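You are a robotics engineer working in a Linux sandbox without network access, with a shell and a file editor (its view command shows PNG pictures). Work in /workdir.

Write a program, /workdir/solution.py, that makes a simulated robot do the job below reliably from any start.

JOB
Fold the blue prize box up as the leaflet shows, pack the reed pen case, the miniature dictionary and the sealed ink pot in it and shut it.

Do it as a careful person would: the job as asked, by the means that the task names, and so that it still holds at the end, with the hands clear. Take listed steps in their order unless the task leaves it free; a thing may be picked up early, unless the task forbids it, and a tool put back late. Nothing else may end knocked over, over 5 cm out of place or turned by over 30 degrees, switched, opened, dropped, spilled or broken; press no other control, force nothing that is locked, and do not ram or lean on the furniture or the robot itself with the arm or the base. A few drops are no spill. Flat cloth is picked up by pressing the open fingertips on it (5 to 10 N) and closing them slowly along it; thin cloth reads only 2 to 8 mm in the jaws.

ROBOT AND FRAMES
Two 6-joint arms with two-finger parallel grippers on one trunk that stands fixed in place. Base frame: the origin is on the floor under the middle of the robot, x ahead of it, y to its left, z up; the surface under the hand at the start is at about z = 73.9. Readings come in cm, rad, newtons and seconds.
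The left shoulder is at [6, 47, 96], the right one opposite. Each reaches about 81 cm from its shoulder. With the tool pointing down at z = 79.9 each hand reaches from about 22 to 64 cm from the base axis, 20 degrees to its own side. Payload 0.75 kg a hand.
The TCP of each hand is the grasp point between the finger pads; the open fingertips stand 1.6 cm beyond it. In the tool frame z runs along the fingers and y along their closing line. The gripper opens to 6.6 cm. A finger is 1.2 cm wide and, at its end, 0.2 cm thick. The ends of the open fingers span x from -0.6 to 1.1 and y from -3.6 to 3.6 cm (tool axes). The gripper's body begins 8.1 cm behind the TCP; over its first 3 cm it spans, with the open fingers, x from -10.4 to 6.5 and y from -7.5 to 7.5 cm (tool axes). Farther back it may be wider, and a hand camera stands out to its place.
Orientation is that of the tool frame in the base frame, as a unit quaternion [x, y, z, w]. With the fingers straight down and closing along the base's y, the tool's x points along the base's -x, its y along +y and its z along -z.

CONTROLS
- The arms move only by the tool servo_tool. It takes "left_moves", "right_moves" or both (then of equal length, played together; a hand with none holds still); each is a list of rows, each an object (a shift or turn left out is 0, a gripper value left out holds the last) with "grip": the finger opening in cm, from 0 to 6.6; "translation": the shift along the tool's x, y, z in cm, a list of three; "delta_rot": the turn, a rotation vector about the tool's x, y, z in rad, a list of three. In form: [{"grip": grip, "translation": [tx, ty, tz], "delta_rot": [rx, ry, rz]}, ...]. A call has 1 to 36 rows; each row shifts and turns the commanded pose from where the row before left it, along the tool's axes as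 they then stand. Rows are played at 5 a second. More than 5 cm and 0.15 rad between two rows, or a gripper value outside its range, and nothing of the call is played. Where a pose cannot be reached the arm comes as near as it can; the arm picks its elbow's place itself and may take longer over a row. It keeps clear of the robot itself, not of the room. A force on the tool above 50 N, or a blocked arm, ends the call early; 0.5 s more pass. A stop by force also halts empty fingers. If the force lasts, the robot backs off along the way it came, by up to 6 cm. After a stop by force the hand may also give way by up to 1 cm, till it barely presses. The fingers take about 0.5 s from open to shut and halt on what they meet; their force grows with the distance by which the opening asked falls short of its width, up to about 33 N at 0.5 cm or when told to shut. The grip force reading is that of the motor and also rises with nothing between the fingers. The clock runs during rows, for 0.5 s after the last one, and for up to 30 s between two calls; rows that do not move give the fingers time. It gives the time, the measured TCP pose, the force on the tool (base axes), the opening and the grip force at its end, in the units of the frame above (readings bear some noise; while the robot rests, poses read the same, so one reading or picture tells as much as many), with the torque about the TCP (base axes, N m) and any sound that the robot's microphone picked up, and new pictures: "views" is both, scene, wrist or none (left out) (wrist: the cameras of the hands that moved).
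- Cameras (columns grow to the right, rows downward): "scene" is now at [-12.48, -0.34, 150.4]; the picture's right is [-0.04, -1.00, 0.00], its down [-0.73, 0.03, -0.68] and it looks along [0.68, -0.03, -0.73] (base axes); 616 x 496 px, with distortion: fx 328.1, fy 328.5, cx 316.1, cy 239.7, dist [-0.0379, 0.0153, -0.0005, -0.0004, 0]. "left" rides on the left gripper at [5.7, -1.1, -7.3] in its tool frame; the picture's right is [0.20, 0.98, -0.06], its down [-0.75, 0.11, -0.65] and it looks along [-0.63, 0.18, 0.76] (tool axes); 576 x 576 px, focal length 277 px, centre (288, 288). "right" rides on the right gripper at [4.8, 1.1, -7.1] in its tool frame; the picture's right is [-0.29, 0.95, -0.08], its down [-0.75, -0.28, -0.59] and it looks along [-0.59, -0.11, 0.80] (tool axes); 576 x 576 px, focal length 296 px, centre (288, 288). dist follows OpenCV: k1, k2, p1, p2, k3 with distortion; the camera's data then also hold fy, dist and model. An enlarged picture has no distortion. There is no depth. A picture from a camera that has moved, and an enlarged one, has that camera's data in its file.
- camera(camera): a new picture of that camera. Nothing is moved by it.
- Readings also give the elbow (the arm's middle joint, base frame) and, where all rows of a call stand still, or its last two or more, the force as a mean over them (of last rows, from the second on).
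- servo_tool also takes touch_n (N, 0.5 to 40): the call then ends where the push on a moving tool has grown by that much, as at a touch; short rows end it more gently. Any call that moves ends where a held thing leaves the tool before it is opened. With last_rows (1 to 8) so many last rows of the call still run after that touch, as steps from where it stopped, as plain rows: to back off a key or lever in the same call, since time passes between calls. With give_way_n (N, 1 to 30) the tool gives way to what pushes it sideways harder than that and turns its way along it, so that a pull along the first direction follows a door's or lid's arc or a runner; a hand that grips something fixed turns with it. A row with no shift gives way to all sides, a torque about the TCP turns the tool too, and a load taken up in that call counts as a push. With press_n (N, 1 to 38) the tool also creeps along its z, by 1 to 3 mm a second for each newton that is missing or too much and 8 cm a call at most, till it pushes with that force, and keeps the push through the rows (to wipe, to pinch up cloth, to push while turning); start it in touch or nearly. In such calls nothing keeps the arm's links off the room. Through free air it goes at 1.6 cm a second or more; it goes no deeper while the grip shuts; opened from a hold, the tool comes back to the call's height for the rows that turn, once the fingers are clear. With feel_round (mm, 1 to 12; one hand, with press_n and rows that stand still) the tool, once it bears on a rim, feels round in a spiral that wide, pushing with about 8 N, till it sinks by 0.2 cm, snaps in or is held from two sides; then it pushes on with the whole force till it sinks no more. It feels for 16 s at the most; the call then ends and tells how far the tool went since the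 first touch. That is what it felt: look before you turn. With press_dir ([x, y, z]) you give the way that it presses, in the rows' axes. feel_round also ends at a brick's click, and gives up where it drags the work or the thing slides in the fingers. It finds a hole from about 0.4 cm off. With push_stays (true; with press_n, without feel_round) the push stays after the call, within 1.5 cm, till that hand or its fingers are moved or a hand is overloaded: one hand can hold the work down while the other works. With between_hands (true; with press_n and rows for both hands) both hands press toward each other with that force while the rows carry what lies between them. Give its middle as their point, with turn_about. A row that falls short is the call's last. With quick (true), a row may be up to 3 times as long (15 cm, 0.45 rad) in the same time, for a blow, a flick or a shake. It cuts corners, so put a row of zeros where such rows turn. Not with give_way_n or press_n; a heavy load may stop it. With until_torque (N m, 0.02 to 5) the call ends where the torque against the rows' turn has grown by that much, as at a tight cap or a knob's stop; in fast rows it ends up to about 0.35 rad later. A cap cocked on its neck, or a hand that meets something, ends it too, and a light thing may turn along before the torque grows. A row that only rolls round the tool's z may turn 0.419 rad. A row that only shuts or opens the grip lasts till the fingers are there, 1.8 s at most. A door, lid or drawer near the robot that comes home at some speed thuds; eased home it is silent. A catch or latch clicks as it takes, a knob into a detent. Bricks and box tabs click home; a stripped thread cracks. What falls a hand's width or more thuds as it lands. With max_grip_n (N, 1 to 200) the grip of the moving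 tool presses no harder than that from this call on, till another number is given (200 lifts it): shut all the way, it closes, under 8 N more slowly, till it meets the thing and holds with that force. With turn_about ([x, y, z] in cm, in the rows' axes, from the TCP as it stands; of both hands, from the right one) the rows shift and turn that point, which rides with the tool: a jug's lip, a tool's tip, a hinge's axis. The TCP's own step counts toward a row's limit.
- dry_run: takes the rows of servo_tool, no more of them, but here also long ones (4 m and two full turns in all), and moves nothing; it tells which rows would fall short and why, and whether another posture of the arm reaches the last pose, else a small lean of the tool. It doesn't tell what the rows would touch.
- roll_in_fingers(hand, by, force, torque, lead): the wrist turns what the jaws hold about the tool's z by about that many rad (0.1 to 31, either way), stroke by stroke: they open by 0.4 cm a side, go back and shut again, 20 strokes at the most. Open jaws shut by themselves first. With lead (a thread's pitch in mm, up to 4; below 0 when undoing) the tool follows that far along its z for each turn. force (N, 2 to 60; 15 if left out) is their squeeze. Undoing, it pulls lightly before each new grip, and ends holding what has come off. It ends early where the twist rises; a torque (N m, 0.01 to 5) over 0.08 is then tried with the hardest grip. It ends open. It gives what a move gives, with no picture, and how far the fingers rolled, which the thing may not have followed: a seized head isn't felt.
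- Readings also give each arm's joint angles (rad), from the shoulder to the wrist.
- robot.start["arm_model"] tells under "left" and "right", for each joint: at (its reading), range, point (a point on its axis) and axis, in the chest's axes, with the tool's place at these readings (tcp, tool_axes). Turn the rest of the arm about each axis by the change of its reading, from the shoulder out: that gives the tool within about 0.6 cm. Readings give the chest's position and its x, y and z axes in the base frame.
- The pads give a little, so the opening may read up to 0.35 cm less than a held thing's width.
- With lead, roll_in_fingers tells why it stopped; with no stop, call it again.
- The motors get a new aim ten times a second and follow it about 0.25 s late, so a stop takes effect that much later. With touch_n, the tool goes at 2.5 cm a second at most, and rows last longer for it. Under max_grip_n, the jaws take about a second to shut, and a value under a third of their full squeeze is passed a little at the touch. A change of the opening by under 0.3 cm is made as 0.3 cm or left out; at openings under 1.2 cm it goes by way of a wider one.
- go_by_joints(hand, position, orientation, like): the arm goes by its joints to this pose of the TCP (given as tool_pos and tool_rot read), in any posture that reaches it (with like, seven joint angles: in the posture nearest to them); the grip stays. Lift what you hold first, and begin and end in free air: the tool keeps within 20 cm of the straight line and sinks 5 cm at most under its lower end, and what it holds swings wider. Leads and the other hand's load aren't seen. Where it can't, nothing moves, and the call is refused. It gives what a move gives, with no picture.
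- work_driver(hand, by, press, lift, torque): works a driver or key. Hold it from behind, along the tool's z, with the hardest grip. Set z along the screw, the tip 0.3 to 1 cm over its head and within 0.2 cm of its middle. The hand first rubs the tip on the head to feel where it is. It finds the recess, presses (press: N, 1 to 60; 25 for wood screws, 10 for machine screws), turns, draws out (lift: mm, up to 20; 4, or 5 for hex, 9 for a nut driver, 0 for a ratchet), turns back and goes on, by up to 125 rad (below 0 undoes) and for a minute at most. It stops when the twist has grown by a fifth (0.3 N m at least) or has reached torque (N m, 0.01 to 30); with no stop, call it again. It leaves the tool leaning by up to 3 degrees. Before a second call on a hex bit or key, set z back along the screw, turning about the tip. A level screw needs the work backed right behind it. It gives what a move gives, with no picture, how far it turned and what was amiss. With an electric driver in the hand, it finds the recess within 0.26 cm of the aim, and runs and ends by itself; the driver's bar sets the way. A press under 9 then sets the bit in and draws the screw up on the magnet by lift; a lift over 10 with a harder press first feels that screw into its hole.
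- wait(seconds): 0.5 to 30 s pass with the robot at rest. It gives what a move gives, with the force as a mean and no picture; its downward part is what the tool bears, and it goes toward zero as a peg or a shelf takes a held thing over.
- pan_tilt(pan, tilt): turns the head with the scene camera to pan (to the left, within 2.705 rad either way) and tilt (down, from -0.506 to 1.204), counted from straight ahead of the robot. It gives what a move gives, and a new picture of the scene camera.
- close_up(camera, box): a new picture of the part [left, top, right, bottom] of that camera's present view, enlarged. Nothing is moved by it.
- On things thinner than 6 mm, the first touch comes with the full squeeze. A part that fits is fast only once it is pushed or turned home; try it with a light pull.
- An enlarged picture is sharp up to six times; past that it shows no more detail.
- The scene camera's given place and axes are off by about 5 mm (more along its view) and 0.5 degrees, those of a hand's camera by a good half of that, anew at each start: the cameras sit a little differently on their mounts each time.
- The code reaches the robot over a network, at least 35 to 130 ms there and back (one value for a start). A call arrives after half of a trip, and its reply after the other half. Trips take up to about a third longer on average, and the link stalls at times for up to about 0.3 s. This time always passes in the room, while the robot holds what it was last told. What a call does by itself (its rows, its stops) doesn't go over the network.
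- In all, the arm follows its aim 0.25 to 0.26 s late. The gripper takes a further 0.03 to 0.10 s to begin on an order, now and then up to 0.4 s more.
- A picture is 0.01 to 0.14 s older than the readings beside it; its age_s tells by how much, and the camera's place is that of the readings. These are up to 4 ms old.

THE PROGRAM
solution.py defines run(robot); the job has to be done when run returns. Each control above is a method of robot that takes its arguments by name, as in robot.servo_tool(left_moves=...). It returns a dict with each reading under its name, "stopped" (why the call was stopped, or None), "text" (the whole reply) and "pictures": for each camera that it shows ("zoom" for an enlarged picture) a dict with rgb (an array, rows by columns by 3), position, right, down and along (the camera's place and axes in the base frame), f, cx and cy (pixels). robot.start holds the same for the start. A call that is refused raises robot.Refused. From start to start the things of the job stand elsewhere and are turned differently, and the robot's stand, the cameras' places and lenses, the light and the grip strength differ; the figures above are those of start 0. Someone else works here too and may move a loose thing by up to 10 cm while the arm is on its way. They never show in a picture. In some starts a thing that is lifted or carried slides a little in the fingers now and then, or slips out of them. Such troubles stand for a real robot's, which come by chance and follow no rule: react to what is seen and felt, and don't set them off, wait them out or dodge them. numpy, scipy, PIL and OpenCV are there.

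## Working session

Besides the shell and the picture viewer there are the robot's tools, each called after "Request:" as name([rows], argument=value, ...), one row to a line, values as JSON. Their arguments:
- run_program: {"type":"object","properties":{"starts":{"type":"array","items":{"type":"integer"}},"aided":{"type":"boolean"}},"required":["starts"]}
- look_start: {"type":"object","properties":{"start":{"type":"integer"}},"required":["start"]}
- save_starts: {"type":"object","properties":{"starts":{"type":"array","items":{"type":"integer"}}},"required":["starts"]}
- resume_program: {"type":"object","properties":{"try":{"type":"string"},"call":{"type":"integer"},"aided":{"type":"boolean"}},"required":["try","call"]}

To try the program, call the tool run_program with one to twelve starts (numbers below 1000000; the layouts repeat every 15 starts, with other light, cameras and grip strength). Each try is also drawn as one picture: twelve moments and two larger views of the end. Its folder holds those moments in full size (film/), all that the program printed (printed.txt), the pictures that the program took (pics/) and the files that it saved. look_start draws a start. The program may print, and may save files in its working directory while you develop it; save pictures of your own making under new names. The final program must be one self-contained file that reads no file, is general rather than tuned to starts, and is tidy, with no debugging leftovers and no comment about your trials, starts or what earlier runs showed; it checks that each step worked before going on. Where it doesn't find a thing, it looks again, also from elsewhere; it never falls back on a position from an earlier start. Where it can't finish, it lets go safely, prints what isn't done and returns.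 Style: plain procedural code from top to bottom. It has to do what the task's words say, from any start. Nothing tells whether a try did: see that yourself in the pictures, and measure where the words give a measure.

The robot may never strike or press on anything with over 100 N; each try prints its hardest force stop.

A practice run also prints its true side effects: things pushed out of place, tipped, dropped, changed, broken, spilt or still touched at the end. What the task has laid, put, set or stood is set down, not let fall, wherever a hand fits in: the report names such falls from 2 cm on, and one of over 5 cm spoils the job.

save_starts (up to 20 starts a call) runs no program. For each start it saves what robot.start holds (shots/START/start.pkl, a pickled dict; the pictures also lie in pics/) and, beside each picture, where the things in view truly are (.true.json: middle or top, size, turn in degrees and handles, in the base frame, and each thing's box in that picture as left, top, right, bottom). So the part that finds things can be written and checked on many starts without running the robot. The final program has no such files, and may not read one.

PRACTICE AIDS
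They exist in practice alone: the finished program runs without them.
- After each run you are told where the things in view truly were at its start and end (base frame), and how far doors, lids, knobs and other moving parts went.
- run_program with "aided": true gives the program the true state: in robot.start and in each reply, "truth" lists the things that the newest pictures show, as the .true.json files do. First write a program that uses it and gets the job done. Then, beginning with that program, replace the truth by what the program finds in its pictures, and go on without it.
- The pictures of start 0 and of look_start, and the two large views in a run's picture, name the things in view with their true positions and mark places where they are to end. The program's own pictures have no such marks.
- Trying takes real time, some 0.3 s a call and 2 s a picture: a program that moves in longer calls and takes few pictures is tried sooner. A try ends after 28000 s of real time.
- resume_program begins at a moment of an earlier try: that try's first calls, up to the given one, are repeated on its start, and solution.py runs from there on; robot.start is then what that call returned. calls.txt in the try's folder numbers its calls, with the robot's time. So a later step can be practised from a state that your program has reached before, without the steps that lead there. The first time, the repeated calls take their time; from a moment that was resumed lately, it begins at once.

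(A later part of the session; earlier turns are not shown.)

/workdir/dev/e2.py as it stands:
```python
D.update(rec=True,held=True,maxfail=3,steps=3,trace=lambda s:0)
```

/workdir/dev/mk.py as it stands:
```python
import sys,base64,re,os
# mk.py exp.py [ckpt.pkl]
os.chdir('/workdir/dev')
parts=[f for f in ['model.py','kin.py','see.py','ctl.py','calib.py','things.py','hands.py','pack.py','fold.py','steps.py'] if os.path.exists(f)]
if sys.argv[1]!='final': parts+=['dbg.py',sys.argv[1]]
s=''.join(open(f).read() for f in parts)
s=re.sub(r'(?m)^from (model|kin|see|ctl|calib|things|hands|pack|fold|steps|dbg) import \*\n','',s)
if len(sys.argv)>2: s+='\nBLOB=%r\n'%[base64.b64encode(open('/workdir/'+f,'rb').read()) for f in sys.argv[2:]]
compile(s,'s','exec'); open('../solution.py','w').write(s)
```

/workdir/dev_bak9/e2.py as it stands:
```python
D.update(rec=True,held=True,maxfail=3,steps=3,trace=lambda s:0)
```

View /workdir/runs/112_start94/film.png

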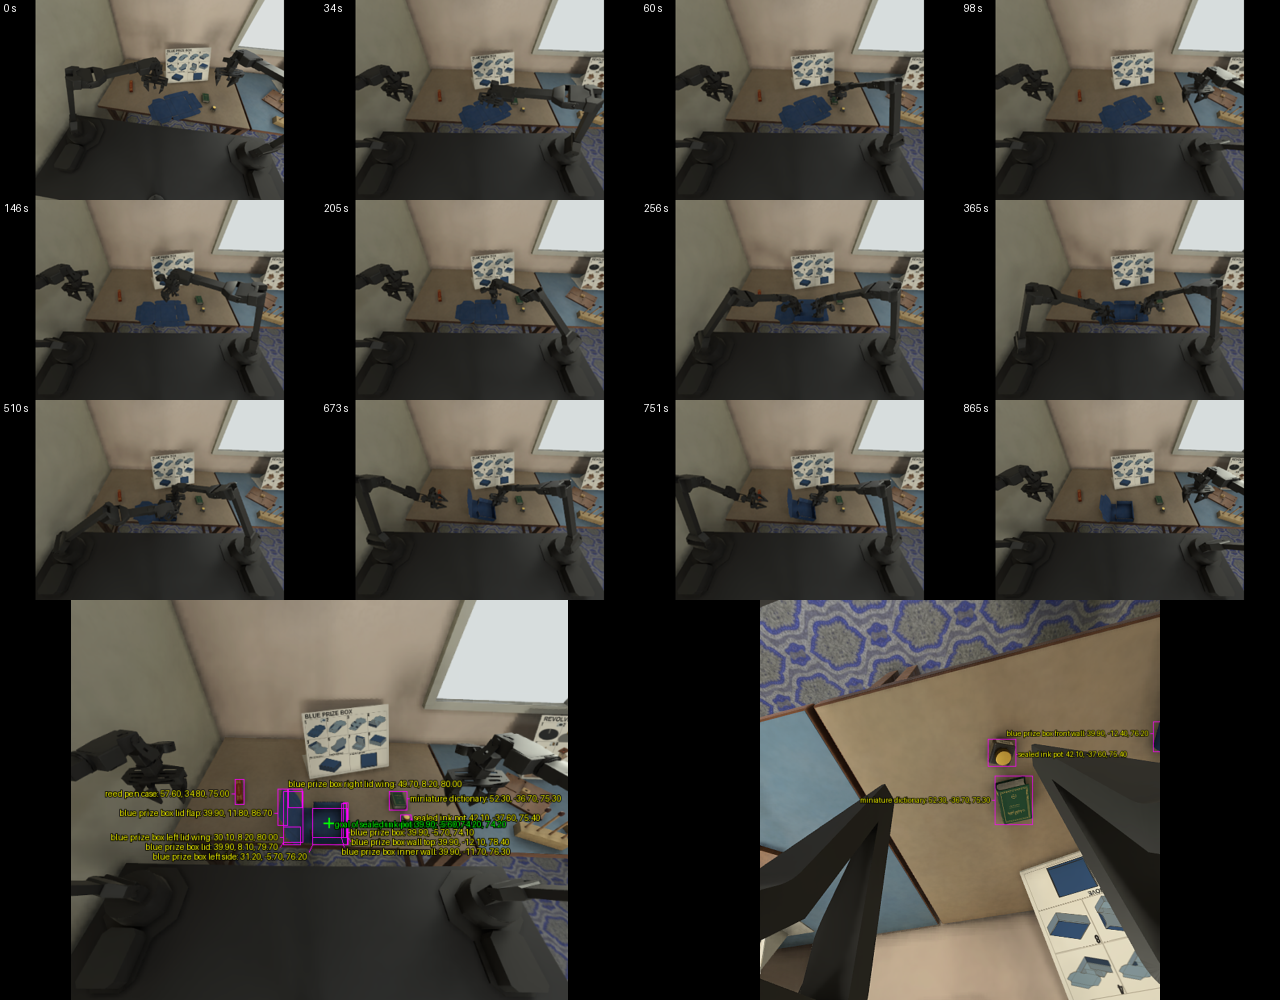

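View /workdir/runs/112_start95/film.png

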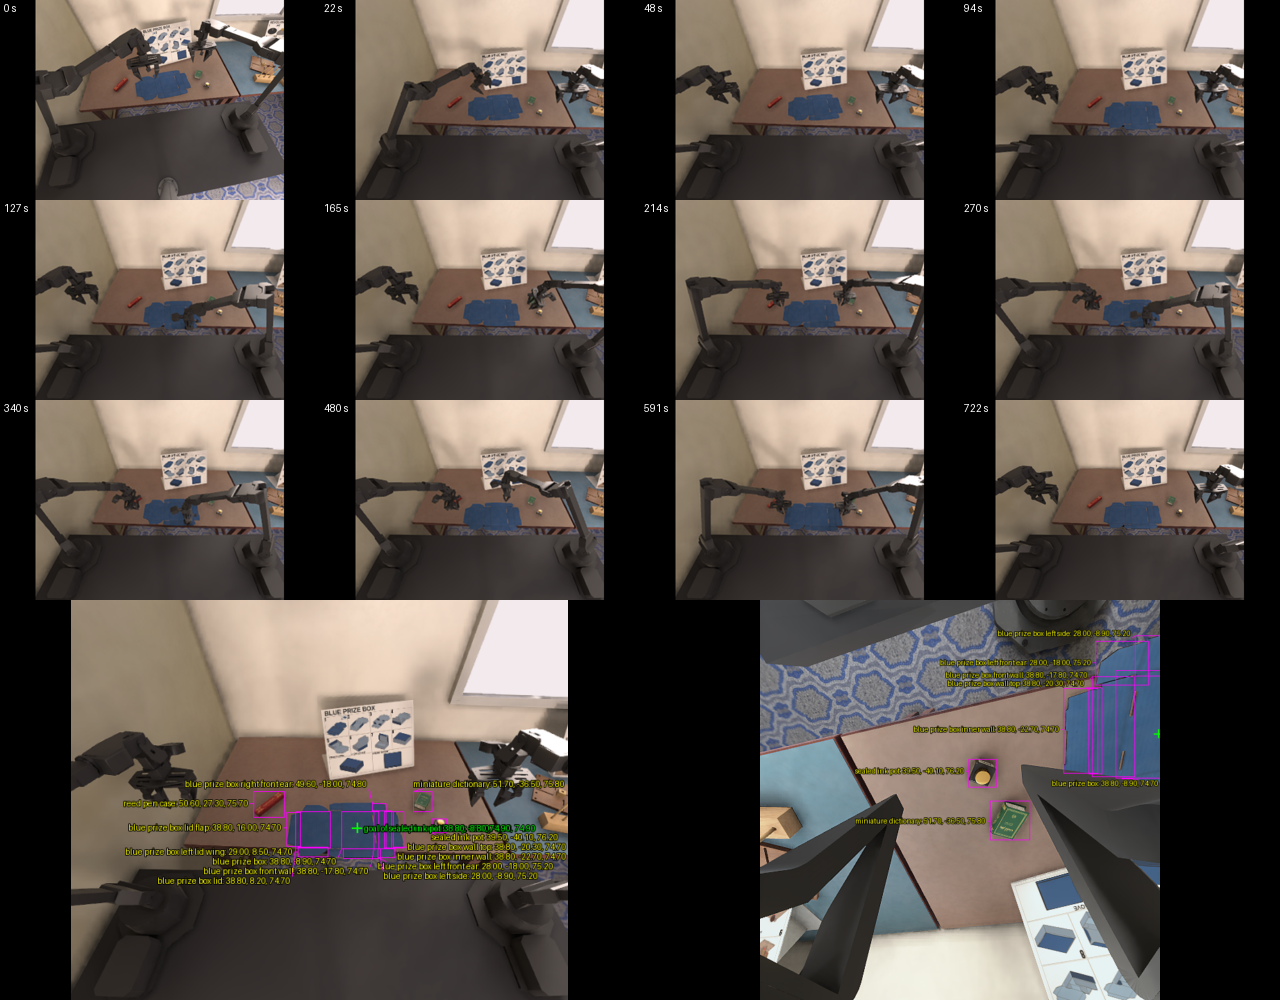

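```bash
cd /workdir; sed -n 135,433p dev/fold.py
```

```text
def fold_wall(name):
    """One finger scoops the lifted edge up and bends it well past its angle, since the card springs back."""
    persist(start_fold, name)
    persist(slide_box, WORK, 3.5)
    hold('left', *FLOOR_HOLD)
    C, length = crease_frame(name, -3.2), STARTS[name][0]
    R, low, way = tilted(C, 5, aim(90, 18, 180)), np.clip(length * sin(S['angles'][name]) - 0.6, 0.1, 0.4), []
    for a in np.linspace(S['angles'][name], 145 + S['extra'][name], 18):
        x, z = (length * cos(a), length * sin(a) - 1.3) if a < 90 else ((length - 1.3) * cos(a), (length - 1.3) * sin(a))
        way.append(pad(C, R, x + HALF * sin(a) - 0.2 * max(cos(a), 0), max(z - HALF * cos(a), low), 6.6))
    reach({'right': key(pad(C, R, length + 0.7, low, 6.6), 6.6)})
    expect(**{name: (0, 84, 110)}, **{ear: (-40, -12, 4) for ear in HINGES if PANELS[ear][0] == name})
    work({'right': way}, 0.6, max_grip_n=200)
    insist('right', 16)
    wait(7)
    work({'right': way[:6:-2]})
    inspect('right')
    return note_rest(name, 84) > 78


def fold_ear(name):
    """Breaks the crease by the ear's low corner, then pinches the ear toward the side, which the other finger backs."""
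    wall, h = PANELS[name][0], 'right' if name.endswith('fe') else 'left'
    side, end = (1 if wall == 'far' else -1), SIDE[h]

    def at(u, v, z, width, force=0):
        return key(pose(aim(-90 * end, 25 + 7 * end, 180), (side * (u - width / 2), end * (6.33 + v), z)), width, -end * force * Y)

    if S['angles'][name] > 70:
        return True
    persist(slide_box, WORK, 3.5)
    hold(OTHER[h], *(FLOOR_HOLD if h == 'right' else (-10, aim(80, 18, 180))))
    look(**{wall: (66, 100), name: (-40, 110)})
    first, outside_ear = S['angles'][name], np.clip(abs(corners(np.eye(4), S['angles'], [name])[:, 0]).max() + 1, 11.2, 13.4)
    reach({h: at(outside_ear, 4, 1, outside_ear - 6.8) if first < 45 else at(10, 5, 1.5, 4.3)})
    expect(**{name: (-40, 86, 120), wall: (66, S['angles'][wall], 100)})
    if first < 45:
        work({h: [at(8.9 - 3.8 * sin(a), 4 * cos(a) + 0.5 * sin(a), 1.1, 3.8, 3 * max(sin(a), 0)) for a in np.linspace(min(first, 0), 110, 12)]}, 0.7)
        work({h: [at(5.3, 3, 1.4, 4.3), at(6.5, 5, 1.5, 4.3), at(10, 5, 1.5, 4.3)]}, 1.2)
    way = [at(10, 2.6, 1.5, 4.3), at(10, 0, 1.8, 4.8, 3)]
    for a in np.linspace(100, 140, 9):
        outer = np.interp(a, [100, 130], [9.9, 9.05])
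        way.append(at(outer, 3.5 * cos(a), 0.015 * a + 0.4, outer - 8.65 + 3.5 * sin(a), 4))
    work({h: way}, 0.5)
    wait(7)
    work({h: [at(9.3, 2.8, 2, 2.9)]}, 0.7)
    return inspect(h)[name] > 70


def raise_front():
    """Scoops the front wall up by its inner half and holds it upright."""
    persist(start_fold, 'top')
    hold('left', 2.2, aim(-90, 40, -90))
    C = crease_frame('front')
    R = tilted(C, 45)
    way = [pad(C, R, 8.3, 0.65, 6.6)]
    for a in np.linspace(2, 92, 16):
        width, spot = np.interp(a, [30, 80], [6.6, 3]), outer_spot('inner', -14.64, front=a, top=20 + 0.25 * a, inner=3 + 0.1 * a)
        way.append(key(pad(C, R, *spot, width), width, 3 * C[:3, :3] @ [-sin(1.5 * a), 0, cos(1.5 * a)]))
    reach({'right': key(pad(C, R, 10, 0.7, 6.6), 6.6)}, within=0.15)
    expect(front=(0, 52, 80), top=(0, 27, 60), inner=(2, 4, 6))
    work({'right': way}, 0.6)
    wait(7)
    work({'right': way[:6:-2]})
    return inspect('right')['front'] > 38


def double_front():
    """One finger rolls the inner wall down and draws the front wall back meanwhile, which would else wedge the ears under it."""
    C, (front, top, inner) = crease_frame('front', 5.2), (S['angles'][name] for name in ('front', 'top', 'inner'))
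    first = min(front + top + inner, 170)
    square = max(140, first + 10)
    slopes = [first - 27, first, square, 190, 215, 240, 270]
    fronts = [front - 14, front, min(90, front + 0.75 * (square - first)), 80, 81, 85, 90]
    tops = [top - 6, top, max(top, 22), 40, 46, 54, 66]

    def at(slope):
        front, top = np.interp(slope, slopes, fronts), np.interp(slope, slopes, tops)
        x, z = outer_spot('inner', -14.64, front=front, top=top, inner=slope - front - top)
        x += np.interp(slope, [170, 230], [0.3, 0])
        tilt, width = (np.degrees(np.arctan2(z - 1.5, 0.3 - x)), np.hypot(z - 1.5, 0.3 - x)) if slope > 190 else (40, 4.6)
        push = np.interp(slope, [87, 190], [0, 4]) * C[:3, :3] @ [-0.5 * max(sin(slope), 0), 0, cos(min(slope, 180))]
        return key(pad(C, tilted(C, min(tilt, 42)), x, z, -width), width, push)

    reach({'right': at(slopes[0])})
    expect(front=(30, 90, 94), top=(10, 36, 40), inner=(20, 72, 80))
    work({'right': [at(a) for a in np.linspace(slopes[0], 180, 13)[1:]]}, 0.6)
    work({'right': [at(a) for a in range(185, 256, 5)]}, 0.3, max_grip_n=20)
    work({'right': pinch(0, z=tip_of('right')[2, 3] - S['box'][2, 3])}, max_grip_n=200)


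def pinch(grip, rock=0, z=1.8):
    return [key(pose(tilted(crease_frame('front'), tilt), (5.2, -6.33, z)), grip, -4 * Z) for tilt in np.linspace(0, rock, 5)]


def flatten_front():
    """Pinches the double wall shut; where the tabs drag on the floor, rocking the hand lifts them."""
    for _ in range(4):
        work({'right': pinch(width_of('right') + 0.6) + pinch(0)})
        if width_of('right') < 1.15:
            return width_of('right') > 0.5
        work({'right': pinch(0, 14)})
    return False


def roll_front():
    """The right hand pinches the double wall shut, and the left presses on its ridge till the tabs click into the floor."""
    def ridge(z, force=0):
        return key(pose(aim(-41, 28, -90), (-6.3, -6.25, z)), 0, -force * Z)

    hold('left', 2.2, aim(-90, 40, -90))
    clicks = S['clicks']
    double_front()
    if flatten_front():
        reach({'left': ridge(6)}, within=0.15)
        work({'left': [ridge(4.9), *(ridge(4.6, force) for force in (7, 14, 21, 27))]}, 0.3)
        for _ in range(4):
            if S['clicks'] == clicks:
                work({'right': pinch(1.4) + pinch(0)})
        work({'right': pinch(1.4)})
        wait(7)
        work({'left': [ridge(4.6, 12), ridge(4.6), ridge(7)]})
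    work({'right': pinch(6.6)})
    if inspect(*SIDE)['front'] > 80 and S['clicks']:
        S['locked'] = dict.fromkeys(('front', 'top', 'inner', 'far', 'near', 'far_fe', 'near_fe'), 90)
        S['angles'].update(S['locked'])
    return bool(S['locked'])


def press_wall(tip):
    move({'right': [tip] + [key(tip, push=-force * Z) for force in (4, 8, 12)]}, turn=0.03)


def raise_back():
    """Tips the box by its front wall, so that a finger gets far under the lid, and holds the back wall upright."""
    def at(tilt, x, z):
        return pad(C, tilted(C, tilt), x, z, 6.6)

    take_box_to(on_table(PACK), 4)
    C, edge, upright = crease_frame('back', -1.5), S['box'] @ pose(None, (0, -6.8, -HALF)), ARM['right']['goal']
    move({'right': [edge @ pose(rotm(0.35 * X)) @ inv(edge) @ upright]}, 0.8, turn=0.03)
    travel({'left': boxed(key(at(70, 22, 9.5), 6.6))}, 15)
    expect(back=(0, 46, 80), lid=(0, 0, 50))
    work({'left': [at(70, 10.6, 6)]}, 0.8)
    press_wall(upright)
    way = [at(80 - 0.5 * a, *outer_spot('lid', 18.9, back=a, lid=4 + 0.07 * a)) for a in np.linspace(27, 90, 12)]
    work({'left': way}, 1)
    wait(7)
    work({'left': way[:1:-1] + [way[2] @ pose(None, -10 * Z)]})
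    return inspect('left')['back'] > 30


def steady_box(name):
    """The right hand turns the box so that the left one reaches a rim of the lid, and holds it down."""
    take_box_to(on_table((PACK[0], -2), RIMS[name][0]), 4)
    press_wall(ARM['right']['goal'])
    look()


def rim_grip(name):
    """The pose on the flat blank with a wing or the flap between the left hand's pads."""
    _, along, out, slant, _ = RIMS[name]
    C = crease_frame(name, along)
    z = -cos(slant) * abs(C[:3, 1]) - sin(slant) * C[:3, 0]
    return pose(np.stack([np.cross(z, Z), -Z, z], 1), apply(C, out * X))


def expect_rim(name, angle):
    expect(back=(25, S['angles']['back'], 75), lid=(-10, S['angles']['lid'], 30), **{name: (-10, angle, 115)})


def bend_rim(name):
    """Grips a wing or the flap by its faces and turns it about its crease."""
    def at(angle, grip, off=0):
        return key(frames({**S['angles'], name: angle})[name] @ rim_grip(name) @ pose(None, -off * Z), grip)

    if S['angles'][name] > 0.48 * RIMS[name][4]:
        return True
    steady_box(name)
    first, last = S['angles'][name], RIMS[name][4] + S['extra'][name]
    reach({'left': at(first, 3.5, 4)})
    expect_rim(name, 0.6 * last)
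    work({'left': [at(first, 3.5)]}, 1, within=0.15, max_grip_n=200)
    work({'left': [at(first, 0)] * 5 + [at(a, 0) for a in np.linspace(first, last, 28)]})
    wait(7)
    work({'left': [at(a, 0) for a in np.linspace(last, 0.62 * last, 12)] + [at(0.62 * last, 1.6, off) for off in (0, 0, 0, 2, 4)]}, 1)
    return inspect('left')[name] > 0.48 * RIMS[name][4]


def fold_wing(name):
    """One finger gets behind the lid, the other on the bent wing's outer face, and they pinch it well past its angle."""
    def at(angle, lift=8, out=0, down=0):
        x, z = 2.9 * cos(angle - 3), 2.8 * sin(angle - 3) + HALF
        roll = np.clip(np.degrees(np.arctan2(x + 2.8, z)), 0, 50)
        width = z / cos(roll)
        middle = apply(C, [x + out, 0, z - HALF - down] + ry(np.radians(roll)) @ [0.55, 0, -width / 2])
        return key(frames(dict(S['angles'], back=S['angles']['back'] + lift))['lid'] @ pose(tilted(C, roll, R), middle), width)

    persist(bend_rim, name)
    steady_box(name)
    C, R, first = crease_frame(name, RIMS[name][1]), rim_grip(name)[:3, :3], min(S['angles'][name], 80) - 10
    way = [at(first, 0, 4, 1.5), at(first, 0, 0, 1.2), *map(at, np.linspace(first, 162 + S['extra'][name] / 2, 30))]
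    reach({'left': way[0]})
    expect_rim(name, 92)
    work({'left': way[1:3]}, 0.8, within=0.15)
    work({'left': way[3:]}, max_grip_n=24)
    wait(7)
    work({'left': way[:4:-1] + [at(first, 0, 1, 1.2), way[0]]}, 0.8, max_grip_n=200)
    inspect('left')
    return note_rest(name, 92) > 85


def on_back(back, lid, push=(0, 0, 0)):
    """The left hand with one fingertip on the lid; as that comes down, the other gets behind the back wall."""
    C, width, tilt = crease_frame('back'), np.interp(back + lid, [60, 118], [2, 6.3]), np.interp(back + lid, [66, 116], [58, 40])
    return key(pad(C, tilted(C, tilt), *outer_spot('lid', 16.45, back=back, lid=lid), -width - 0.3), width, push)


def lower_lid():
    """The right hand's fingertips stop the box from sliding, while the left pushes the lid over till its wings are inside."""
    def stop(v):
        return key(pose(aim(90, 48), (0, v, 3.4)), 6.6)

    back, lid = S['angles']['back'], S['angles']['lid']
    way = [on_back(a, max(lid, np.interp(a, [38, 70, 80, 88], [0, 10, 16, 26]))) for a in np.linspace(back - 8, 88, 7)]
    reach({'right': stop(-8.3), 'left': key(pose(None, 9 * Y) @ way[0][0], way[0][1])})
    expect(back=(30, 55, 94), lid=(0, 35, 96))
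    work({'right': [stop(-7.1)]}, 0.4)
    work({'left': way + [on_back(90, max(lid, a), -force * (Y + Z)) for a, force in ((36, 1), (44, 1.5), (55, 1.5), (63, 1.5))]}, 0.5)
    work({'right': [stop(-13)]}, 1)
    S['angles'].update(back=89, lid=61)
    aside('right')
    look(lid=(44, 72), far_wing=(0, 100), near_wing=(0, 100))


def astride(*stations, push=0 * Y):
    """Waypoints through stations: the lower fingertip's place, the angle at which the upper holds the lid, the share of the push."""
    C, way = crease_frame('back'), []
    rows = [np.r_[low, outer_spot('lid', 21, back=89, lid=lid) - low, share] for low, lid, share in stations]
    for a, b in zip(rows[:1] + rows, rows):
        for x, z, across, up, share in np.linspace(a, b, 2 + int(abs(b - a)[:4].max() / 0.3))[1:]:
            width = np.hypot(across, up)
            way.append(key(pad(C, tilted(C, -np.degrees(np.arctan2(up, across))), x, z, -width), width, share * push))
    return way


def tuck_flap():
    """The left hand backs the box. One finger of the right bends the flap, and the other leads the lid down.

    Only the flap's spring keeps the lid shut, so it is bent no more than it must be."""
    def at(angle, flap, slack, share):
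        return outer_spot('flap', 25.85, back=89, lid=max(angle, lid), flap=flap), max(angle, lid) - slack, share

    lid, flap = min(S['angles']['back'] + S['angles']['lid'] - 89, 76), min(S['angles']['flap'], 62)
    tip, width, _ = astride(at(0, flap, 8, 0))[0]
    reach({'right': key(pose(None, 1.3 * Z) @ tip, width)}, 13, within=0.15)
    expect(back=(30, 87, 94), lid=(25, 68, 96), flap=(-20, 90, 100))
    bend, S['tuck'] = S['tuck'], S['tuck'] + 6
    work({'right': astride(at(0, flap, 8, 0), at(60, 75, 5, 0.5), push=2.5 * Y - 1.5 * Z)}, 0.4)
    work({'left': [on_back(90, 59, -2 * Y)]}, 0.2)
    work({'right': astride(at(60, 75, 5, 0.5), at(62, 95, 2, 1), push=2.5 * Y - 1.5 * Z)}, 0.4)
    insist('right', 7, S['box'][:3, :3] @ unit(2 * Y - Z))
    insist('left', 7, S['box'][:3, 1])
    left, right = (ARM[h]['push'] @ S['box'][:3, :3] for h in ('left', 'right'))
    work({'left': [on_back(90, 59, 1.1 * left)],
          'right': astride(at(62, 95, 2, 1), at(64, bend, 0, 1.1), at(74, bend, 0, 1.1), at(74, bend - 2, -5, 1.1), push=right)}, 0.4)
    work({'left': [on_back(90, 59, share * left) for share in (0.8, 0.5, 0.3)],
          'right': astride(at(74, bend - 2, -5, 1.1), ((-12.85, 5.6), 82, 0.3), ((-14.6, 5.3), 84, 0), push=right)}, 0.4)


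def shut_lid():
    def on_lid(lid):
        return (-15.4, 19.7 - 0.175 * lid), lid, 0

    slope = inspect(*SIDE)['back'] + S['angles']['lid']
    if slope < 148:
        persist(slide_box, PACK, 2.5 if slope < 80 else 9)
        lower_lid()
    elif slope < 170:
        reach({'left': on_back(84, 65)})
    if slope < 170:
        tuck_flap()
    else:
        reach({'right': astride(on_lid(70))[0]})
    expect(back=(30, 87, 94), lid=(25, 94, 98), flap=(-20, 86, 100), far_wing=(-10, 90, 100), near_wing=(-10, 90, 100))
    work({'right': astride(on_lid(85), on_lid(92))}, 0.3)
    move({'right': [key(ARM['right']['goal'], push=-2 * Z)]})
    wait(8)
    work({'left': [pose(None, Y + Z) @ inv(S['box']) @ ARM['left']['goal']]})
    aside('left')
    work({'right': astride(on_lid(84))}, 0.3)
    rest()
    wait(3)
    angles = inspect()
    return angles['back'] + angles['lid'] > 176 and min(angles[name] for name in ('back', 'flap', 'far_wing', 'near_wing')) > 60
```

```bash
cd /workdir; ls runs/112_start95 | head; sed -n 88,135p runs/112_start95/calls.txt | cut -c1-260; cat dev/dbg.py; cat dev/e3.py; cat dev/res.sh
```

```text
calls.txt
film
film.png
pics
printed.txt
solution.py
88 128.2 s servo_tool
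89 130.1 s servo_tool
90 131.5 s servo_tool
91 132.9 s servo_tool
92 134.4 s servo_tool
93 140.4 s servo_tool
94 140.5 s close_up
95 146.6 s servo_tool
96 146.7 s close_up
97 148.1 s servo_tool
98 148.2 s close_up
99 151.1 s servo_tool
100 151.9 s servo_tool
101 152.6 s servo_tool
102 154.9 s servo_tool
103 156.3 s servo_tool
104 157.6 s servo_tool
105 159.2 s servo_tool
106 165.2 s servo_tool
107 165.3 s close_up
108 169.1 s servo_tool
109 169.1 s close_up
110 170.4 s servo_tool
111 171.2 s servo_tool
112 172.1 s servo_tool
113 172.8 s servo_tool
114 173.6 s servo_tool
115 173.7 s close_up
116 178.8 s servo_tool
117 182.4 s servo_tool
118 182.4 s close_up
119 188.4 s servo_tool
120 188.4 s close_up
121 189.7 s servo_tool
122 190.5 s servo_tool
123 191.3 s servo_tool
124 192.2 s servo_tool
125 192.9 s servo_tool
126 193.0 s close_up
127 195.9 s servo_tool
128 196.8 s servo_tool
129 197.5 s servo_tool
130 199.3 s servo_tool
131 200.8 s servo_tool
132 202.1 s servo_tool
133 203.7 s servo_tool
134 209.7 s servo_tool
135 209.8 s close_up
from steps import *
def draw(pic,T,ang={},fit=None,sc=1):
    im=cv2.resize(pic['rgb'],None,fx=sc,fy=sc,interpolation=cv2.INTER_CUBIC); F=frames(ang)
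    if fit is None or 'k' not in fit:
      for n,q in PANELS.items():
        Q=apply(T@F[n],np.c_[q[3],np.zeros(len(q[3]))])
        if (Q[:,2]>1).all(): cv2.polylines(im,[((project(pic,Q)+.5)*sc*16-8).astype('i4')],True,(255,255,0),1,cv2.LINE_AA,4)
    else:
      for k,g in zip(fit['k'],fit['good']):
        p=project(pic,apply(T@F[NAMES[RIM_PANEL[k]]],RIM_POINT[k]))
        cv2.circle(im,tuple(((p+.5)*sc).astype(int)),1,(0,255,0) if g else (255,0,0),-1)
    return im
import pickle,base64,time
from PIL import Image
np.set_printoptions(precision=2,suppress=True,linewidth=200)
TN={'':'floor','inner wall':'inner','wall top':'top','front wall':'front','back wall':'back','lid':'lid','lid flap':'flap','left side':'near','right side':'far','left front ear':'near_fe','right front ear':'far_fe','left back ear':'near_be','right back ear':'far_be','left lid wing':'near_wing','right lid wing':'far_wing'}
D=dict(done=0,skip=0,depth=0,stop=999,held=False,t0=time.time())
def log(*a):
    print(*a,file=open('log.txt','a'))
class Spy:
    def __init__(s,r): s.r=r; s.n=0; s.truth={}; s.fresh={}; s.start=r.start; s.Refused=r.Refused; s.note(r.start)
    def note(s,o):
        if o.get('truth') and o.get('pictures'):
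            s.fresh={TN.get(t['name'].replace('blue prize box','').strip(),t['name']):t for t in o['truth']}
            for n in SIZES:
                if n in s.fresh and n in s.truth and np.abs(np.subtract(s.fresh[n]['centre'],s.truth[n]['centre'])).max()>.25 and D['done']<29:
                    t=s.fresh[n]; log('   THING',n.split()[-1],s.truth[n]['centre'],'->',t['centre'],t['yaw'],t.get('tilt'))
            s.truth.update(s.fresh)
    def __getattr__(s,n):
        f=getattr(s.r,n)
        def g(**k):
            s.n+=1; o=f(**k); s.note(o)
            if n not in('close_up','camera','dry_run','pan_tilt'):
                for l in o['text'].split('\n'):
                    if l.strip() and not l.startswith(('time_s','left_','right_','chest','head pan')) and 'joints allow' not in l and 'stops so far' not in l: log('   [%d %.0fs]'%(s.n,o['time_s']),l[:110])
            return o
        return g
def ckpt(tag):
    pickle.dump(({k:v for k,v in S.items() if k not in('robot','check')},ARM,S['robot'].n,D['done'],S['robot'].truth),open('ck_%s_%d.pkl'%(tag,S['robot'].n),'wb'))
_begin=begin
def begin(robot):
    if 'BLOB' not in globals(): return _begin(Spy(robot))
    s,a,n,D['skip'],t=min((pickle.loads(base64.b64decode(b)) for b in BLOB),key=lambda c:sum(abs(joints(c[0]['reply'],h)-joints(robot.start,h)).sum() for h in SIDE)); S.update(gripped=False,tuck=106,missed=None,clicks=0,tries=dict.fromkeys(HINGES,0),locked={k:90 for k,v in s['angles'].items() if v==90 and s['angles']['front']==90}); S.update(s); S['extra']={**dict.fromkeys(HINGES,0),**s['extra']}; ARM.update(a); S['robot']=Spy(robot); S['robot'].n=n; S['robot'].truth=t
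_persist=persist
def persist(step,*args):
    top=D['depth']==0
    if top:
        D['done']+=1
        if D['done']<=D['skip']: return
        if D['done']>min(D['stop'],D['skip']+D.get('steps',99)): raise SystemExit
    tag=step.__name__+' '+' '.join(a.split()[-1] for a in args if isinstance(a,str))
    def f(*a):
        n=S['robot'].n
        if top: log('== %d %s #%d t%.0f real %.0f'%(D['done'],tag,n,S['reply']['time_s'],time.time()-D['t0']))
        try: ok=step(*a)
        except RuntimeError as e: log('   ERROR',tag,e); [rep(h) for h in SIDE if ARM[h]['post'] is None and ARM[h]['goal'][2,3]<95]; fail(); raise
        if not ok: log('   FAILED',tag); print('failed',tag,S['robot'].n); fail()
        return ok
    f.__name__=step.__name__; D['depth']+=1
    try: _persist(f,*args)
    finally: D['depth']-=1
    if top: ckpt('%02d'%D['done'])
def fail():
    D['fails']=D.get('fails',0)+1
    if D['fails']>=D.get('maxfail',99): peek('failed'); raise SystemExit
def rep(h,tag=''):
    B=inv(S['box']); log('  ',tag,h,'goal',(B@ARM[h]['goal'])[:3,3],'at',(B@tip_of(h))[:3,3],'push',ARM[h]['push'].round(1),'F',S['reply'][h+'_wrist_force'],'w',width_of(h),S['reply'][h+'_grasp_force'])
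_insist=insist
def insist(h,*a,**k): _insist(h,*a,**k); rep(h,'insist')
def edge_pts(p,step=1.0):
    p=np.array(p,float); out=[]
    for a,b in [(i,(i+1)%4) for i in range(4)]+[(4+i,4+(i+1)%4) for i in range(4)]+[(i,i+4) for i in range(4)]:
        out+=list(np.linspace(p[a],p[b],int(np.linalg.norm(p[a]-p[b])/step)+2))
    return np.array(out)
BLK=[ring(*b[:4],b[4])+ring(*b[:4],b[5]) for b in HAND_BLOCKS]
BODYP=np.concatenate([edge_pts(b) for b in BLK]); BODYS=[hull(b) for b in BLK]
FING=[ring(-0.2,.8,0,s*.26,1.78)+ring(-2.8,2.4,s*.6,s*3.3,-5.5) for s in (-1,1)]; FINGP=[edge_pts(f) for f in FING]; FINGS=[hull(f) for f in FING]
def hand_geo(T,w):
    return apply(T,np.concatenate([BODYP,FINGP[0]-[0,w/2,0],FINGP[1]+[0,w/2,0]])), placed(np.array(BODYS+[placed(FINGS[0],pose(None,(0,-w/2,0))),placed(FINGS[1],pose(None,(0,w/2,0)))]),T)
def sdist(P,solids): return (solids[...,:3]@P.T+solids[...,3:]).max(1).min()
_command_for,_send=command_for,send; PEND={h:[] for h in SIDE}
def command_for(h,goal,grip,push):
    PEND[h].append((goal,grip)); return _command_for(h,goal,grip,push)
def send(commands,**o):
    check(commands); _send(commands,**o)
    if D.get('trace') and D['trace'](D['done']):
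        for h in commands: rep(h,'#%d'%S['robot'].n)
def check(commands):
    n=max(map(len,commands.values())); m={}
    def low(k,v): m[k]=min(m.get(k,99),v)
    for i in list(range(n))[::-2]:
        G={}
        for h in SIDE:
            tip,w=PEND[h][i] if h in commands else (ARM[h]['goal'],ARM[h]['grip'])
            G[h]=hand_geo(reachable(h,tip)@inv(TIP),w)
            if h in commands:
                T=commands[h][i][0]; q=ik(h,T); P=hand_geo(T,w)[0]
                low(h+' slab',np.maximum(P[:,0]-17.8,P[:,2]-83.5).min()-1); low(h+' q5',np.degrees(q[4])-10); low(h+' lim',np.degrees(np.minimum(q-LOW,HIGH-q)[[0,3,4,5]].min())-4)
                if 'box' in S:
                    low(h+' low',G[h][0][:len(BODYP),2].min()-S['box'][2,3]-1.5); low(h+' far',63.5-G[h][0][:,0].max())
                    low(h+' reach',spare(h,tip)+3*(tip[2,3]>S['box'][2,3]+6))
        low('hands',min(sdist(G['left'][0],G['right'][1]),sdist(G['right'][0],G['left'][1]))-1)
    for h in SIDE: PEND[h].clear()
    bad={k:round(float(v),1) for k,v in m.items() if v<-.05}
    old=S.get('bad',{}); S['bad']=bad
    if any(v<old.get(k,.3)-.3 for k,v in bad.items()): log('   CHECK',S['robot'].n+1,bad)
def true_box():
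    r=S['robot']; f=r.truth['floor']; ys=[f['yaw']]
    for k,off in(('back',0),('front',180),('near',90),('far',-90)):
        if k in r.fresh: a=r.fresh[k]['axis']; ys.append((np.degrees(np.arctan2(a[1],a[0]))-off+180)%360-180)
    return pose(rz(np.radians(np.mean(ys))),f['centre'])
def record(pic,tag):
    r=S['robot']
    pickle.dump(dict(pic={k:v for k,v in pic.items() if k not in('soft','blue','linear','rgb')},png=cv2.imencode('.png',pic['rgb'])[1],S={k:({a:b for a,b in v.items() if a!='pictures'} if k=='reply' else v) for k,v in S.items() if k not in('robot','check')},ARM={h:{k:v for k,v in ARM[h].items() if k!='views'} for h in SIDE},fresh=r.fresh,truth=r.truth),open('s_%03d_%s.pkl'%(r.n,tag),'wb'))
def changes():
    r=S['robot']; A={k:t['now'] for k,t in r.truth.items() if 'now' in t}; D['stale']=set(A)-set(r.fresh)
    old=D.setdefault('shown',{}); ch={k:v for k,v in A.items() if abs(v-old.get(k,0))>1.5}; old.update(ch)
    return A,' '.join('%s=%.0f'%kv for kv in sorted(ch.items()))
def peek(tag):
    scene_picture(corners(S['box'],S['angles']),14); r=S['robot']
    if r.truth: f=r.truth['floor']; log('  ',tag,'#%d'%r.n,changes()[1],f['centre'][:2],f['yaw'],f['tilt'] or '')
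_wait=wait
def wait(s):
    _wait(s)
    if D['held'] and s>1: peek('held')
    if s==1: log('   let_go widths',width_of('left'),width_of('right'))
_fit_box=fit_box
def fit_box(pic,*a,**k): D['fit']=f=_fit_box(pic,*a,**k); D['pic']=pic; return f
_look=look
def look(**ranges):
    r=S['robot']; n=r.n; d=_look(**ranges); o='   look #%d%s d%.1f s%.2f (%.1f %.1f %.1f)'%(r.n,'!'*(r.n-n-1),d,D['fit']['share'],*S['box'][:2,3],yaw_of(S['box']))
    if D.get('rec'): record(D['pic'],'look')
    if not r.truth: log(o,' '.join('%s=%.0f'%(k,S['angles'][k]) for k in ranges)); return d
    if D['done']<=8 and d<.3: S['toff']=inv(S['scene'])@S['box']@inv(true_box())
    e=gap(S['box'],S['scene']@S.get('toff',np.eye(4))@true_box()); A,ch=changes()
    bad=' '.join('%s %.0f/%.0f%s'%(k,v,A.get(k,0),'?'*(k in D['stale'])) for k,v in S['angles'].items() if abs(v-A.get(k,0))>(99 if k in('top','inner') and S['angles']['front']>80 else 2.5 if k in ranges else 9 if k in('top','inner') else 6) and (k not in D['stale'] or k in ranges))
    log(o,ch,'OFF %.1f %.1f %.1f'%(e[0],e[1],np.degrees(e[5])) if np.hypot(*e[:2])>.25 or abs(e[5])>.03 else '','EST '+bad if bad else '')
    return d
_sightings=sightings
def sightings(pic,name,own=None):
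    f=_sightings(pic,name,own); r=S['robot']; o=''
    if D.get('rec'): record(pic,name.split()[-1])
    if f and name in r.truth and 'toff' in S:
        t=r.truth[name]; T=S['scene']@S['toff']; per=90 if name==POT else 180
        o='err %s %.0f'%((f[0]['pose'][:2,3]-apply(T,t['centre'])[:2]).round(1),(yaw_of(f[0]['pose'])-t['yaw']-yaw_of(T)-90*(name==BOOK)+per/2)%per-per/2)
    log('   see #%d'%r.n,own or 'scene',name.split()[-1],[int(t['cost']) for t in f],*([f[0]['pose'][:2,3].round(1),apply(inv(S['box']),f[0]['pose'][:3,3]).round(1),f[0]['size'].round(1)] if f else []),o)
    return f
_work=work
def work(paths,step=2.5,**o):
    c=D.get('chunk',{}).get(D['done'])
    if not c: return _work(paths,step,**o)
    n=max(map(len,paths.values()))
    for i in range(0,n,c):
        _work({h:p[i:i+c] or p[-1:] for h,p in paths.items()},step,**o)
        for h in paths:
            rep(h)
            if D.get('wrist'): tipshot(h,D['wrist'])
        peek('row %d/%d'%(min(i+c,n),n))
def tipshot(h,s,r=55):
    p=S['robot'].start['pictures'].get(h) or dict(f=290,cx=288,cy=288)
    uv=project(dict(f=p['f'],cx=288,cy=288),apply(inv(ARM[h]['mount']),[.3,s*width_of(h)/2,1.5]))
    pic=S['robot'].close_up(camera=h,box=[int(v) for v in np.clip(np.r_[uv-r,uv+r],0,576)])['pictures']['zoom']
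    Image.fromarray(pic['rgb']).save('w_%03d.png'%S['robot'].n)
def bench(name,sq,stages):
    h, place, length, along, heading, span, press, roll = STARTS[name]
    C = crease_frame(name, along)
    def at(tilt, z, grip, force, out=0):
        return key(pad(C, tilted(C, tilt, aim(heading, 0)), length - span - 0.1 + out, z, 0.2 - span), grip, -force * Z)
    _persist(slide_box, place, 1.7 if along else 3)
    aside(OTHER[h])
    reach({h: at(6, 1.5, 6.6, 0, 0.5 * span - 2.6)}, within=0.15); B=S['box'].copy()
    expect(**{name: (0, 19*(len(stages)>1), 38)})
    landing = [at(6, z, 6.6, force, 0.5 * span - 2.6) for z, force in ((0.85, 0), (0.5, 2))]
    work({h: landing + [at(6, 0.45, span, force) for force in (2, 2, 2, 10, 20, press)]}, 0.3)
    for tilt in range(5, -2, -1):
        work({h: [at(tilt, max(0.1 * tilt - 0.15, HALF), span, press)]})
        if (S['box'] @ C)[:3, 1] @ S['reply'][h + '_ft_torque'] > -0.05 and tilt < 5: break
    o='t%d w%.2f'%(tilt,width_of(h))
    work({h: [at(tilt-d, HALF, 3, press) for d in (0,0,.5,1,1.5,2)]}, max_grip_n=sq); tilt-=2; o+=' %.2f/%.0f |'%(width_of(h),S['reply'][h+'_grasp_force'])
    for last, limit, relief in stages:
        press -= relief; last=max(last,-roll)
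        work({h: [at(a, 0.2, 3, press) for a in range(last, tilt, 3)][::-1] or [at(last,.2,3,press)]}, max_grip_n=min(sq, limit)); tilt = last
        scene_picture(corners(S['box'],S['angles']),14); t=S['robot'].fresh
        o+=' %s/%.2f/%.0f'%('%.0f'%(t[name]['now']+(name=='top')*t.get('inner',{}).get('now',0)) if name in t else '?',width_of(h),S['reply'][h+'_grasp_force'])
        if width_of(h) < span - 1.2: o+=' POP'; break
    move({h: [key(tip_of(h), 3, -press * k * Z) for k in (0.7, 0.4)] + [key(tip_of(h), width_of(h) + 0.4)] * 2})
    move({h: [raised(tip_of(h), 4)]}, 0.7, max_grip_n=200)
    inspect(h); d=gap(S['box'],B); t=S['robot'].truth; a=t[name]['now']+(name=='top')*t['inner']['now']
    log('BENCH',name,sq,o,'| rest %.0f moved %.1f'%(a,np.hypot(*d[:2])))
    return a
def attempt(*a):
    try: return bench(*a)
    except RuntimeError as e: log('BENCH',a[:2],str(e)[:80]); let_go(); inspect(); return 0
def run(robot):
    begin(robot)
    if 'BLOB' not in globals(): set_up()
    for name in STARTS:
        for sq in (21,26,17):
            if attempt(name,sq,[(-5,99,0),(-13,99,0),(-20,99,0),(-25,99,2)])>9: break
#!/bin/bash
# res.sh 'run1 run2 (globs)' ck 'python settings'  -> builds solution.py for resume_program
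cd /workdir; f=$(for r in $1; do ls runs/$r/ck_$2_*.pkl; done); echo "$3" > dev/e2.py; python3 dev/mk.py e2.py $f; echo $f
```

```bash
cd /workdir; echo "D.update(rec=True,held=True,maxfail=9,stop=18,trace=lambda n:n in(9,10))" > dev/e2.py; python3 dev/mk.py e2.py; sed -n 73,135p dev/model.py; grep -n "def aim" -A6 dev/*.py | head -12; grep -n "^TIP\|^STIFF" dev/*.py; grep -n "def finger_solids" -B2 -A10 dev/see.py
```

```text
# ---------------------------------------------------------------- the box
# Box frame: origin in the middle of the floor's card, x to the far side, y to the lid, z up.

HALF = 0.15


def mirrored(half):
    return half + [(-u, v) for u, v in half[::-1]]


def make_panels():
    """name: (parent, point of the crease, direction of the crease, outline on the flat blank)"""
    panels = {
        'floor': (None, None, None, mirrored([(8.65, -6.65), (8.65, 6.65)])),
        'front': ('floor', (0, -6.65), (-1, 0), mirrored([(8.79, -10.97), (8.79, -6.65)])),
        'top': ('front', (0, -10.97), (-1, 0), mirrored([(8.39, -11.64), (8.39, -10.97)])),
        'inner': ('top', (0, -11.64), (-1, 0), mirrored([(8.07, -15.76), (8.39, -11.64)])),
        'back': ('floor', (0, 6.65), (1, 0), mirrored([(8.66, 6.65), (8.66, 10.95)])),
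        'lid': ('back', (0, 10.95), (1, 0), mirrored([(8.3, 10.95), (8.3, 23.25)])),
        'flap': ('lid', (0, 23.25), (1, 0), mirrored([(7.77, 23.25), (6.56, 26.78)]))}
    for s, side in ((1, 'far'), (-1, 'near')):
        for name, parent, point, axis, outline in (
                (side, 'floor', (s * 8.65, 0), (0, -s), [(8.65, -6.33), (12.97, -6.33), (12.97, 6.33), (8.65, 6.33)]),
                (side + '_fe', side, (0, -6.33), (-1, 0),
                 [(9.0, -11.92), (11.78, -11.92), (12.78, -9.93), (12.78, -6.33), (9.0, -6.33)]),
                (side + '_be', side, (0, 6.33), (1, 0),
                 [(9.0, 6.33), (12.78, 6.33), (12.78, 9.37), (11.78, 11.37), (9.0, 11.37)]),
                (side + '_wing', 'lid', (s * 8.22, 0), (0, -s),
                 [(8.22, 11.6), (9.0, 11.8), (9.72, 12.35), (10.7, 13.52), (11.72, 15.45), (11.72, 21.27), (8.22, 22.66)])):
            panels[name] = (parent, point, axis, [(s * u, v) for u, v in outline][::s])
    return panels


PANELS = make_panels()
NAMES = list(PANELS)
HINGES = NAMES[1:]


def prism(outline, low, high):
    """Planes (n, d) with n.p + d <= 0 inside; the two faces come first."""
    a = np.array(outline, float)
    e = np.roll(a, -1, 0) - a
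    n = unit(np.c_[e[:, 1], -e[:, 0]])
    planes = np.r_[[[0, 0, 1, -high], [0, 0, -1, low]], np.c_[n, 0 * a[:, 0], -(n * a).sum(1)]]
    return np.r_[planes, np.repeat(planes[-1:], 10 - len(planes), 0)]


SOLIDS = np.array([prism(PANELS[n][3], -HALF, HALF) for n in NAMES])


def make_rims(step=0.4):
    """Points along the panels' borders on both faces (panel, place, direction), and which planes of SOLIDS are blue."""
    rows, blue = [], np.ones(SOLIDS.shape[:2], bool)
    for i, name in enumerate(NAMES):
        outline = np.c_[PANELS[name][3], np.zeros(len(PANELS[name][3]))]
        for j, (a, b) in enumerate(zip(outline, np.roll(outline, -1, 0))):
            count, d = int(np.linalg.norm(b - a) / step), unit(b - a)
            blue[i, j + 2] = (SOLIDS @ np.r_[(a + b) / 2 + 0.1 * np.cross(d, Z), 1] <= 0).all(1).any()
            for t in (np.arange(count) + .5) / max(count, 1):
                p = a + t * (b - a)
                tab = 0.41 * (name == 'inner' and p[1] < -15 and 3.05 < abs(p[0]) < 6.45)
                rows += [np.r_[i, p + [0, -tab, z], d] for z in (HALF, -HALF)]
    rows = np.array(rows)
dev/kin.py:80:def aim(heading, lean, roll=0):
dev/kin.py-81-    """Fingers leaning from straight down toward a heading; at roll 0 they close level, the camera underneath."""
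dev/kin.py-82-    return rz(np.radians(heading)) @ ry(np.radians(180 - lean)) @ rz(np.radians(roll))
dev/kin.py-83-
dev/kin.py-84-
dev/kin.py:9:STIFFNESS = np.array([190, 265, 227, 78, 37, 10.4])
dev/kin.py:10:TIP = pose(None, [0.3, 0, 1.78])
255-
256-
257:def finger_solids(width):
258-    y = width / 2
259-    return [hull(ring(-0.4, 1.0, s * (y - 0.2), s * (y + 0.45), 2) + ring(-2.9, 3.3, s * (y + 0.3), s * (y + 3.3), -5.5)) for s in (-1, 1)]
260-
261-
```

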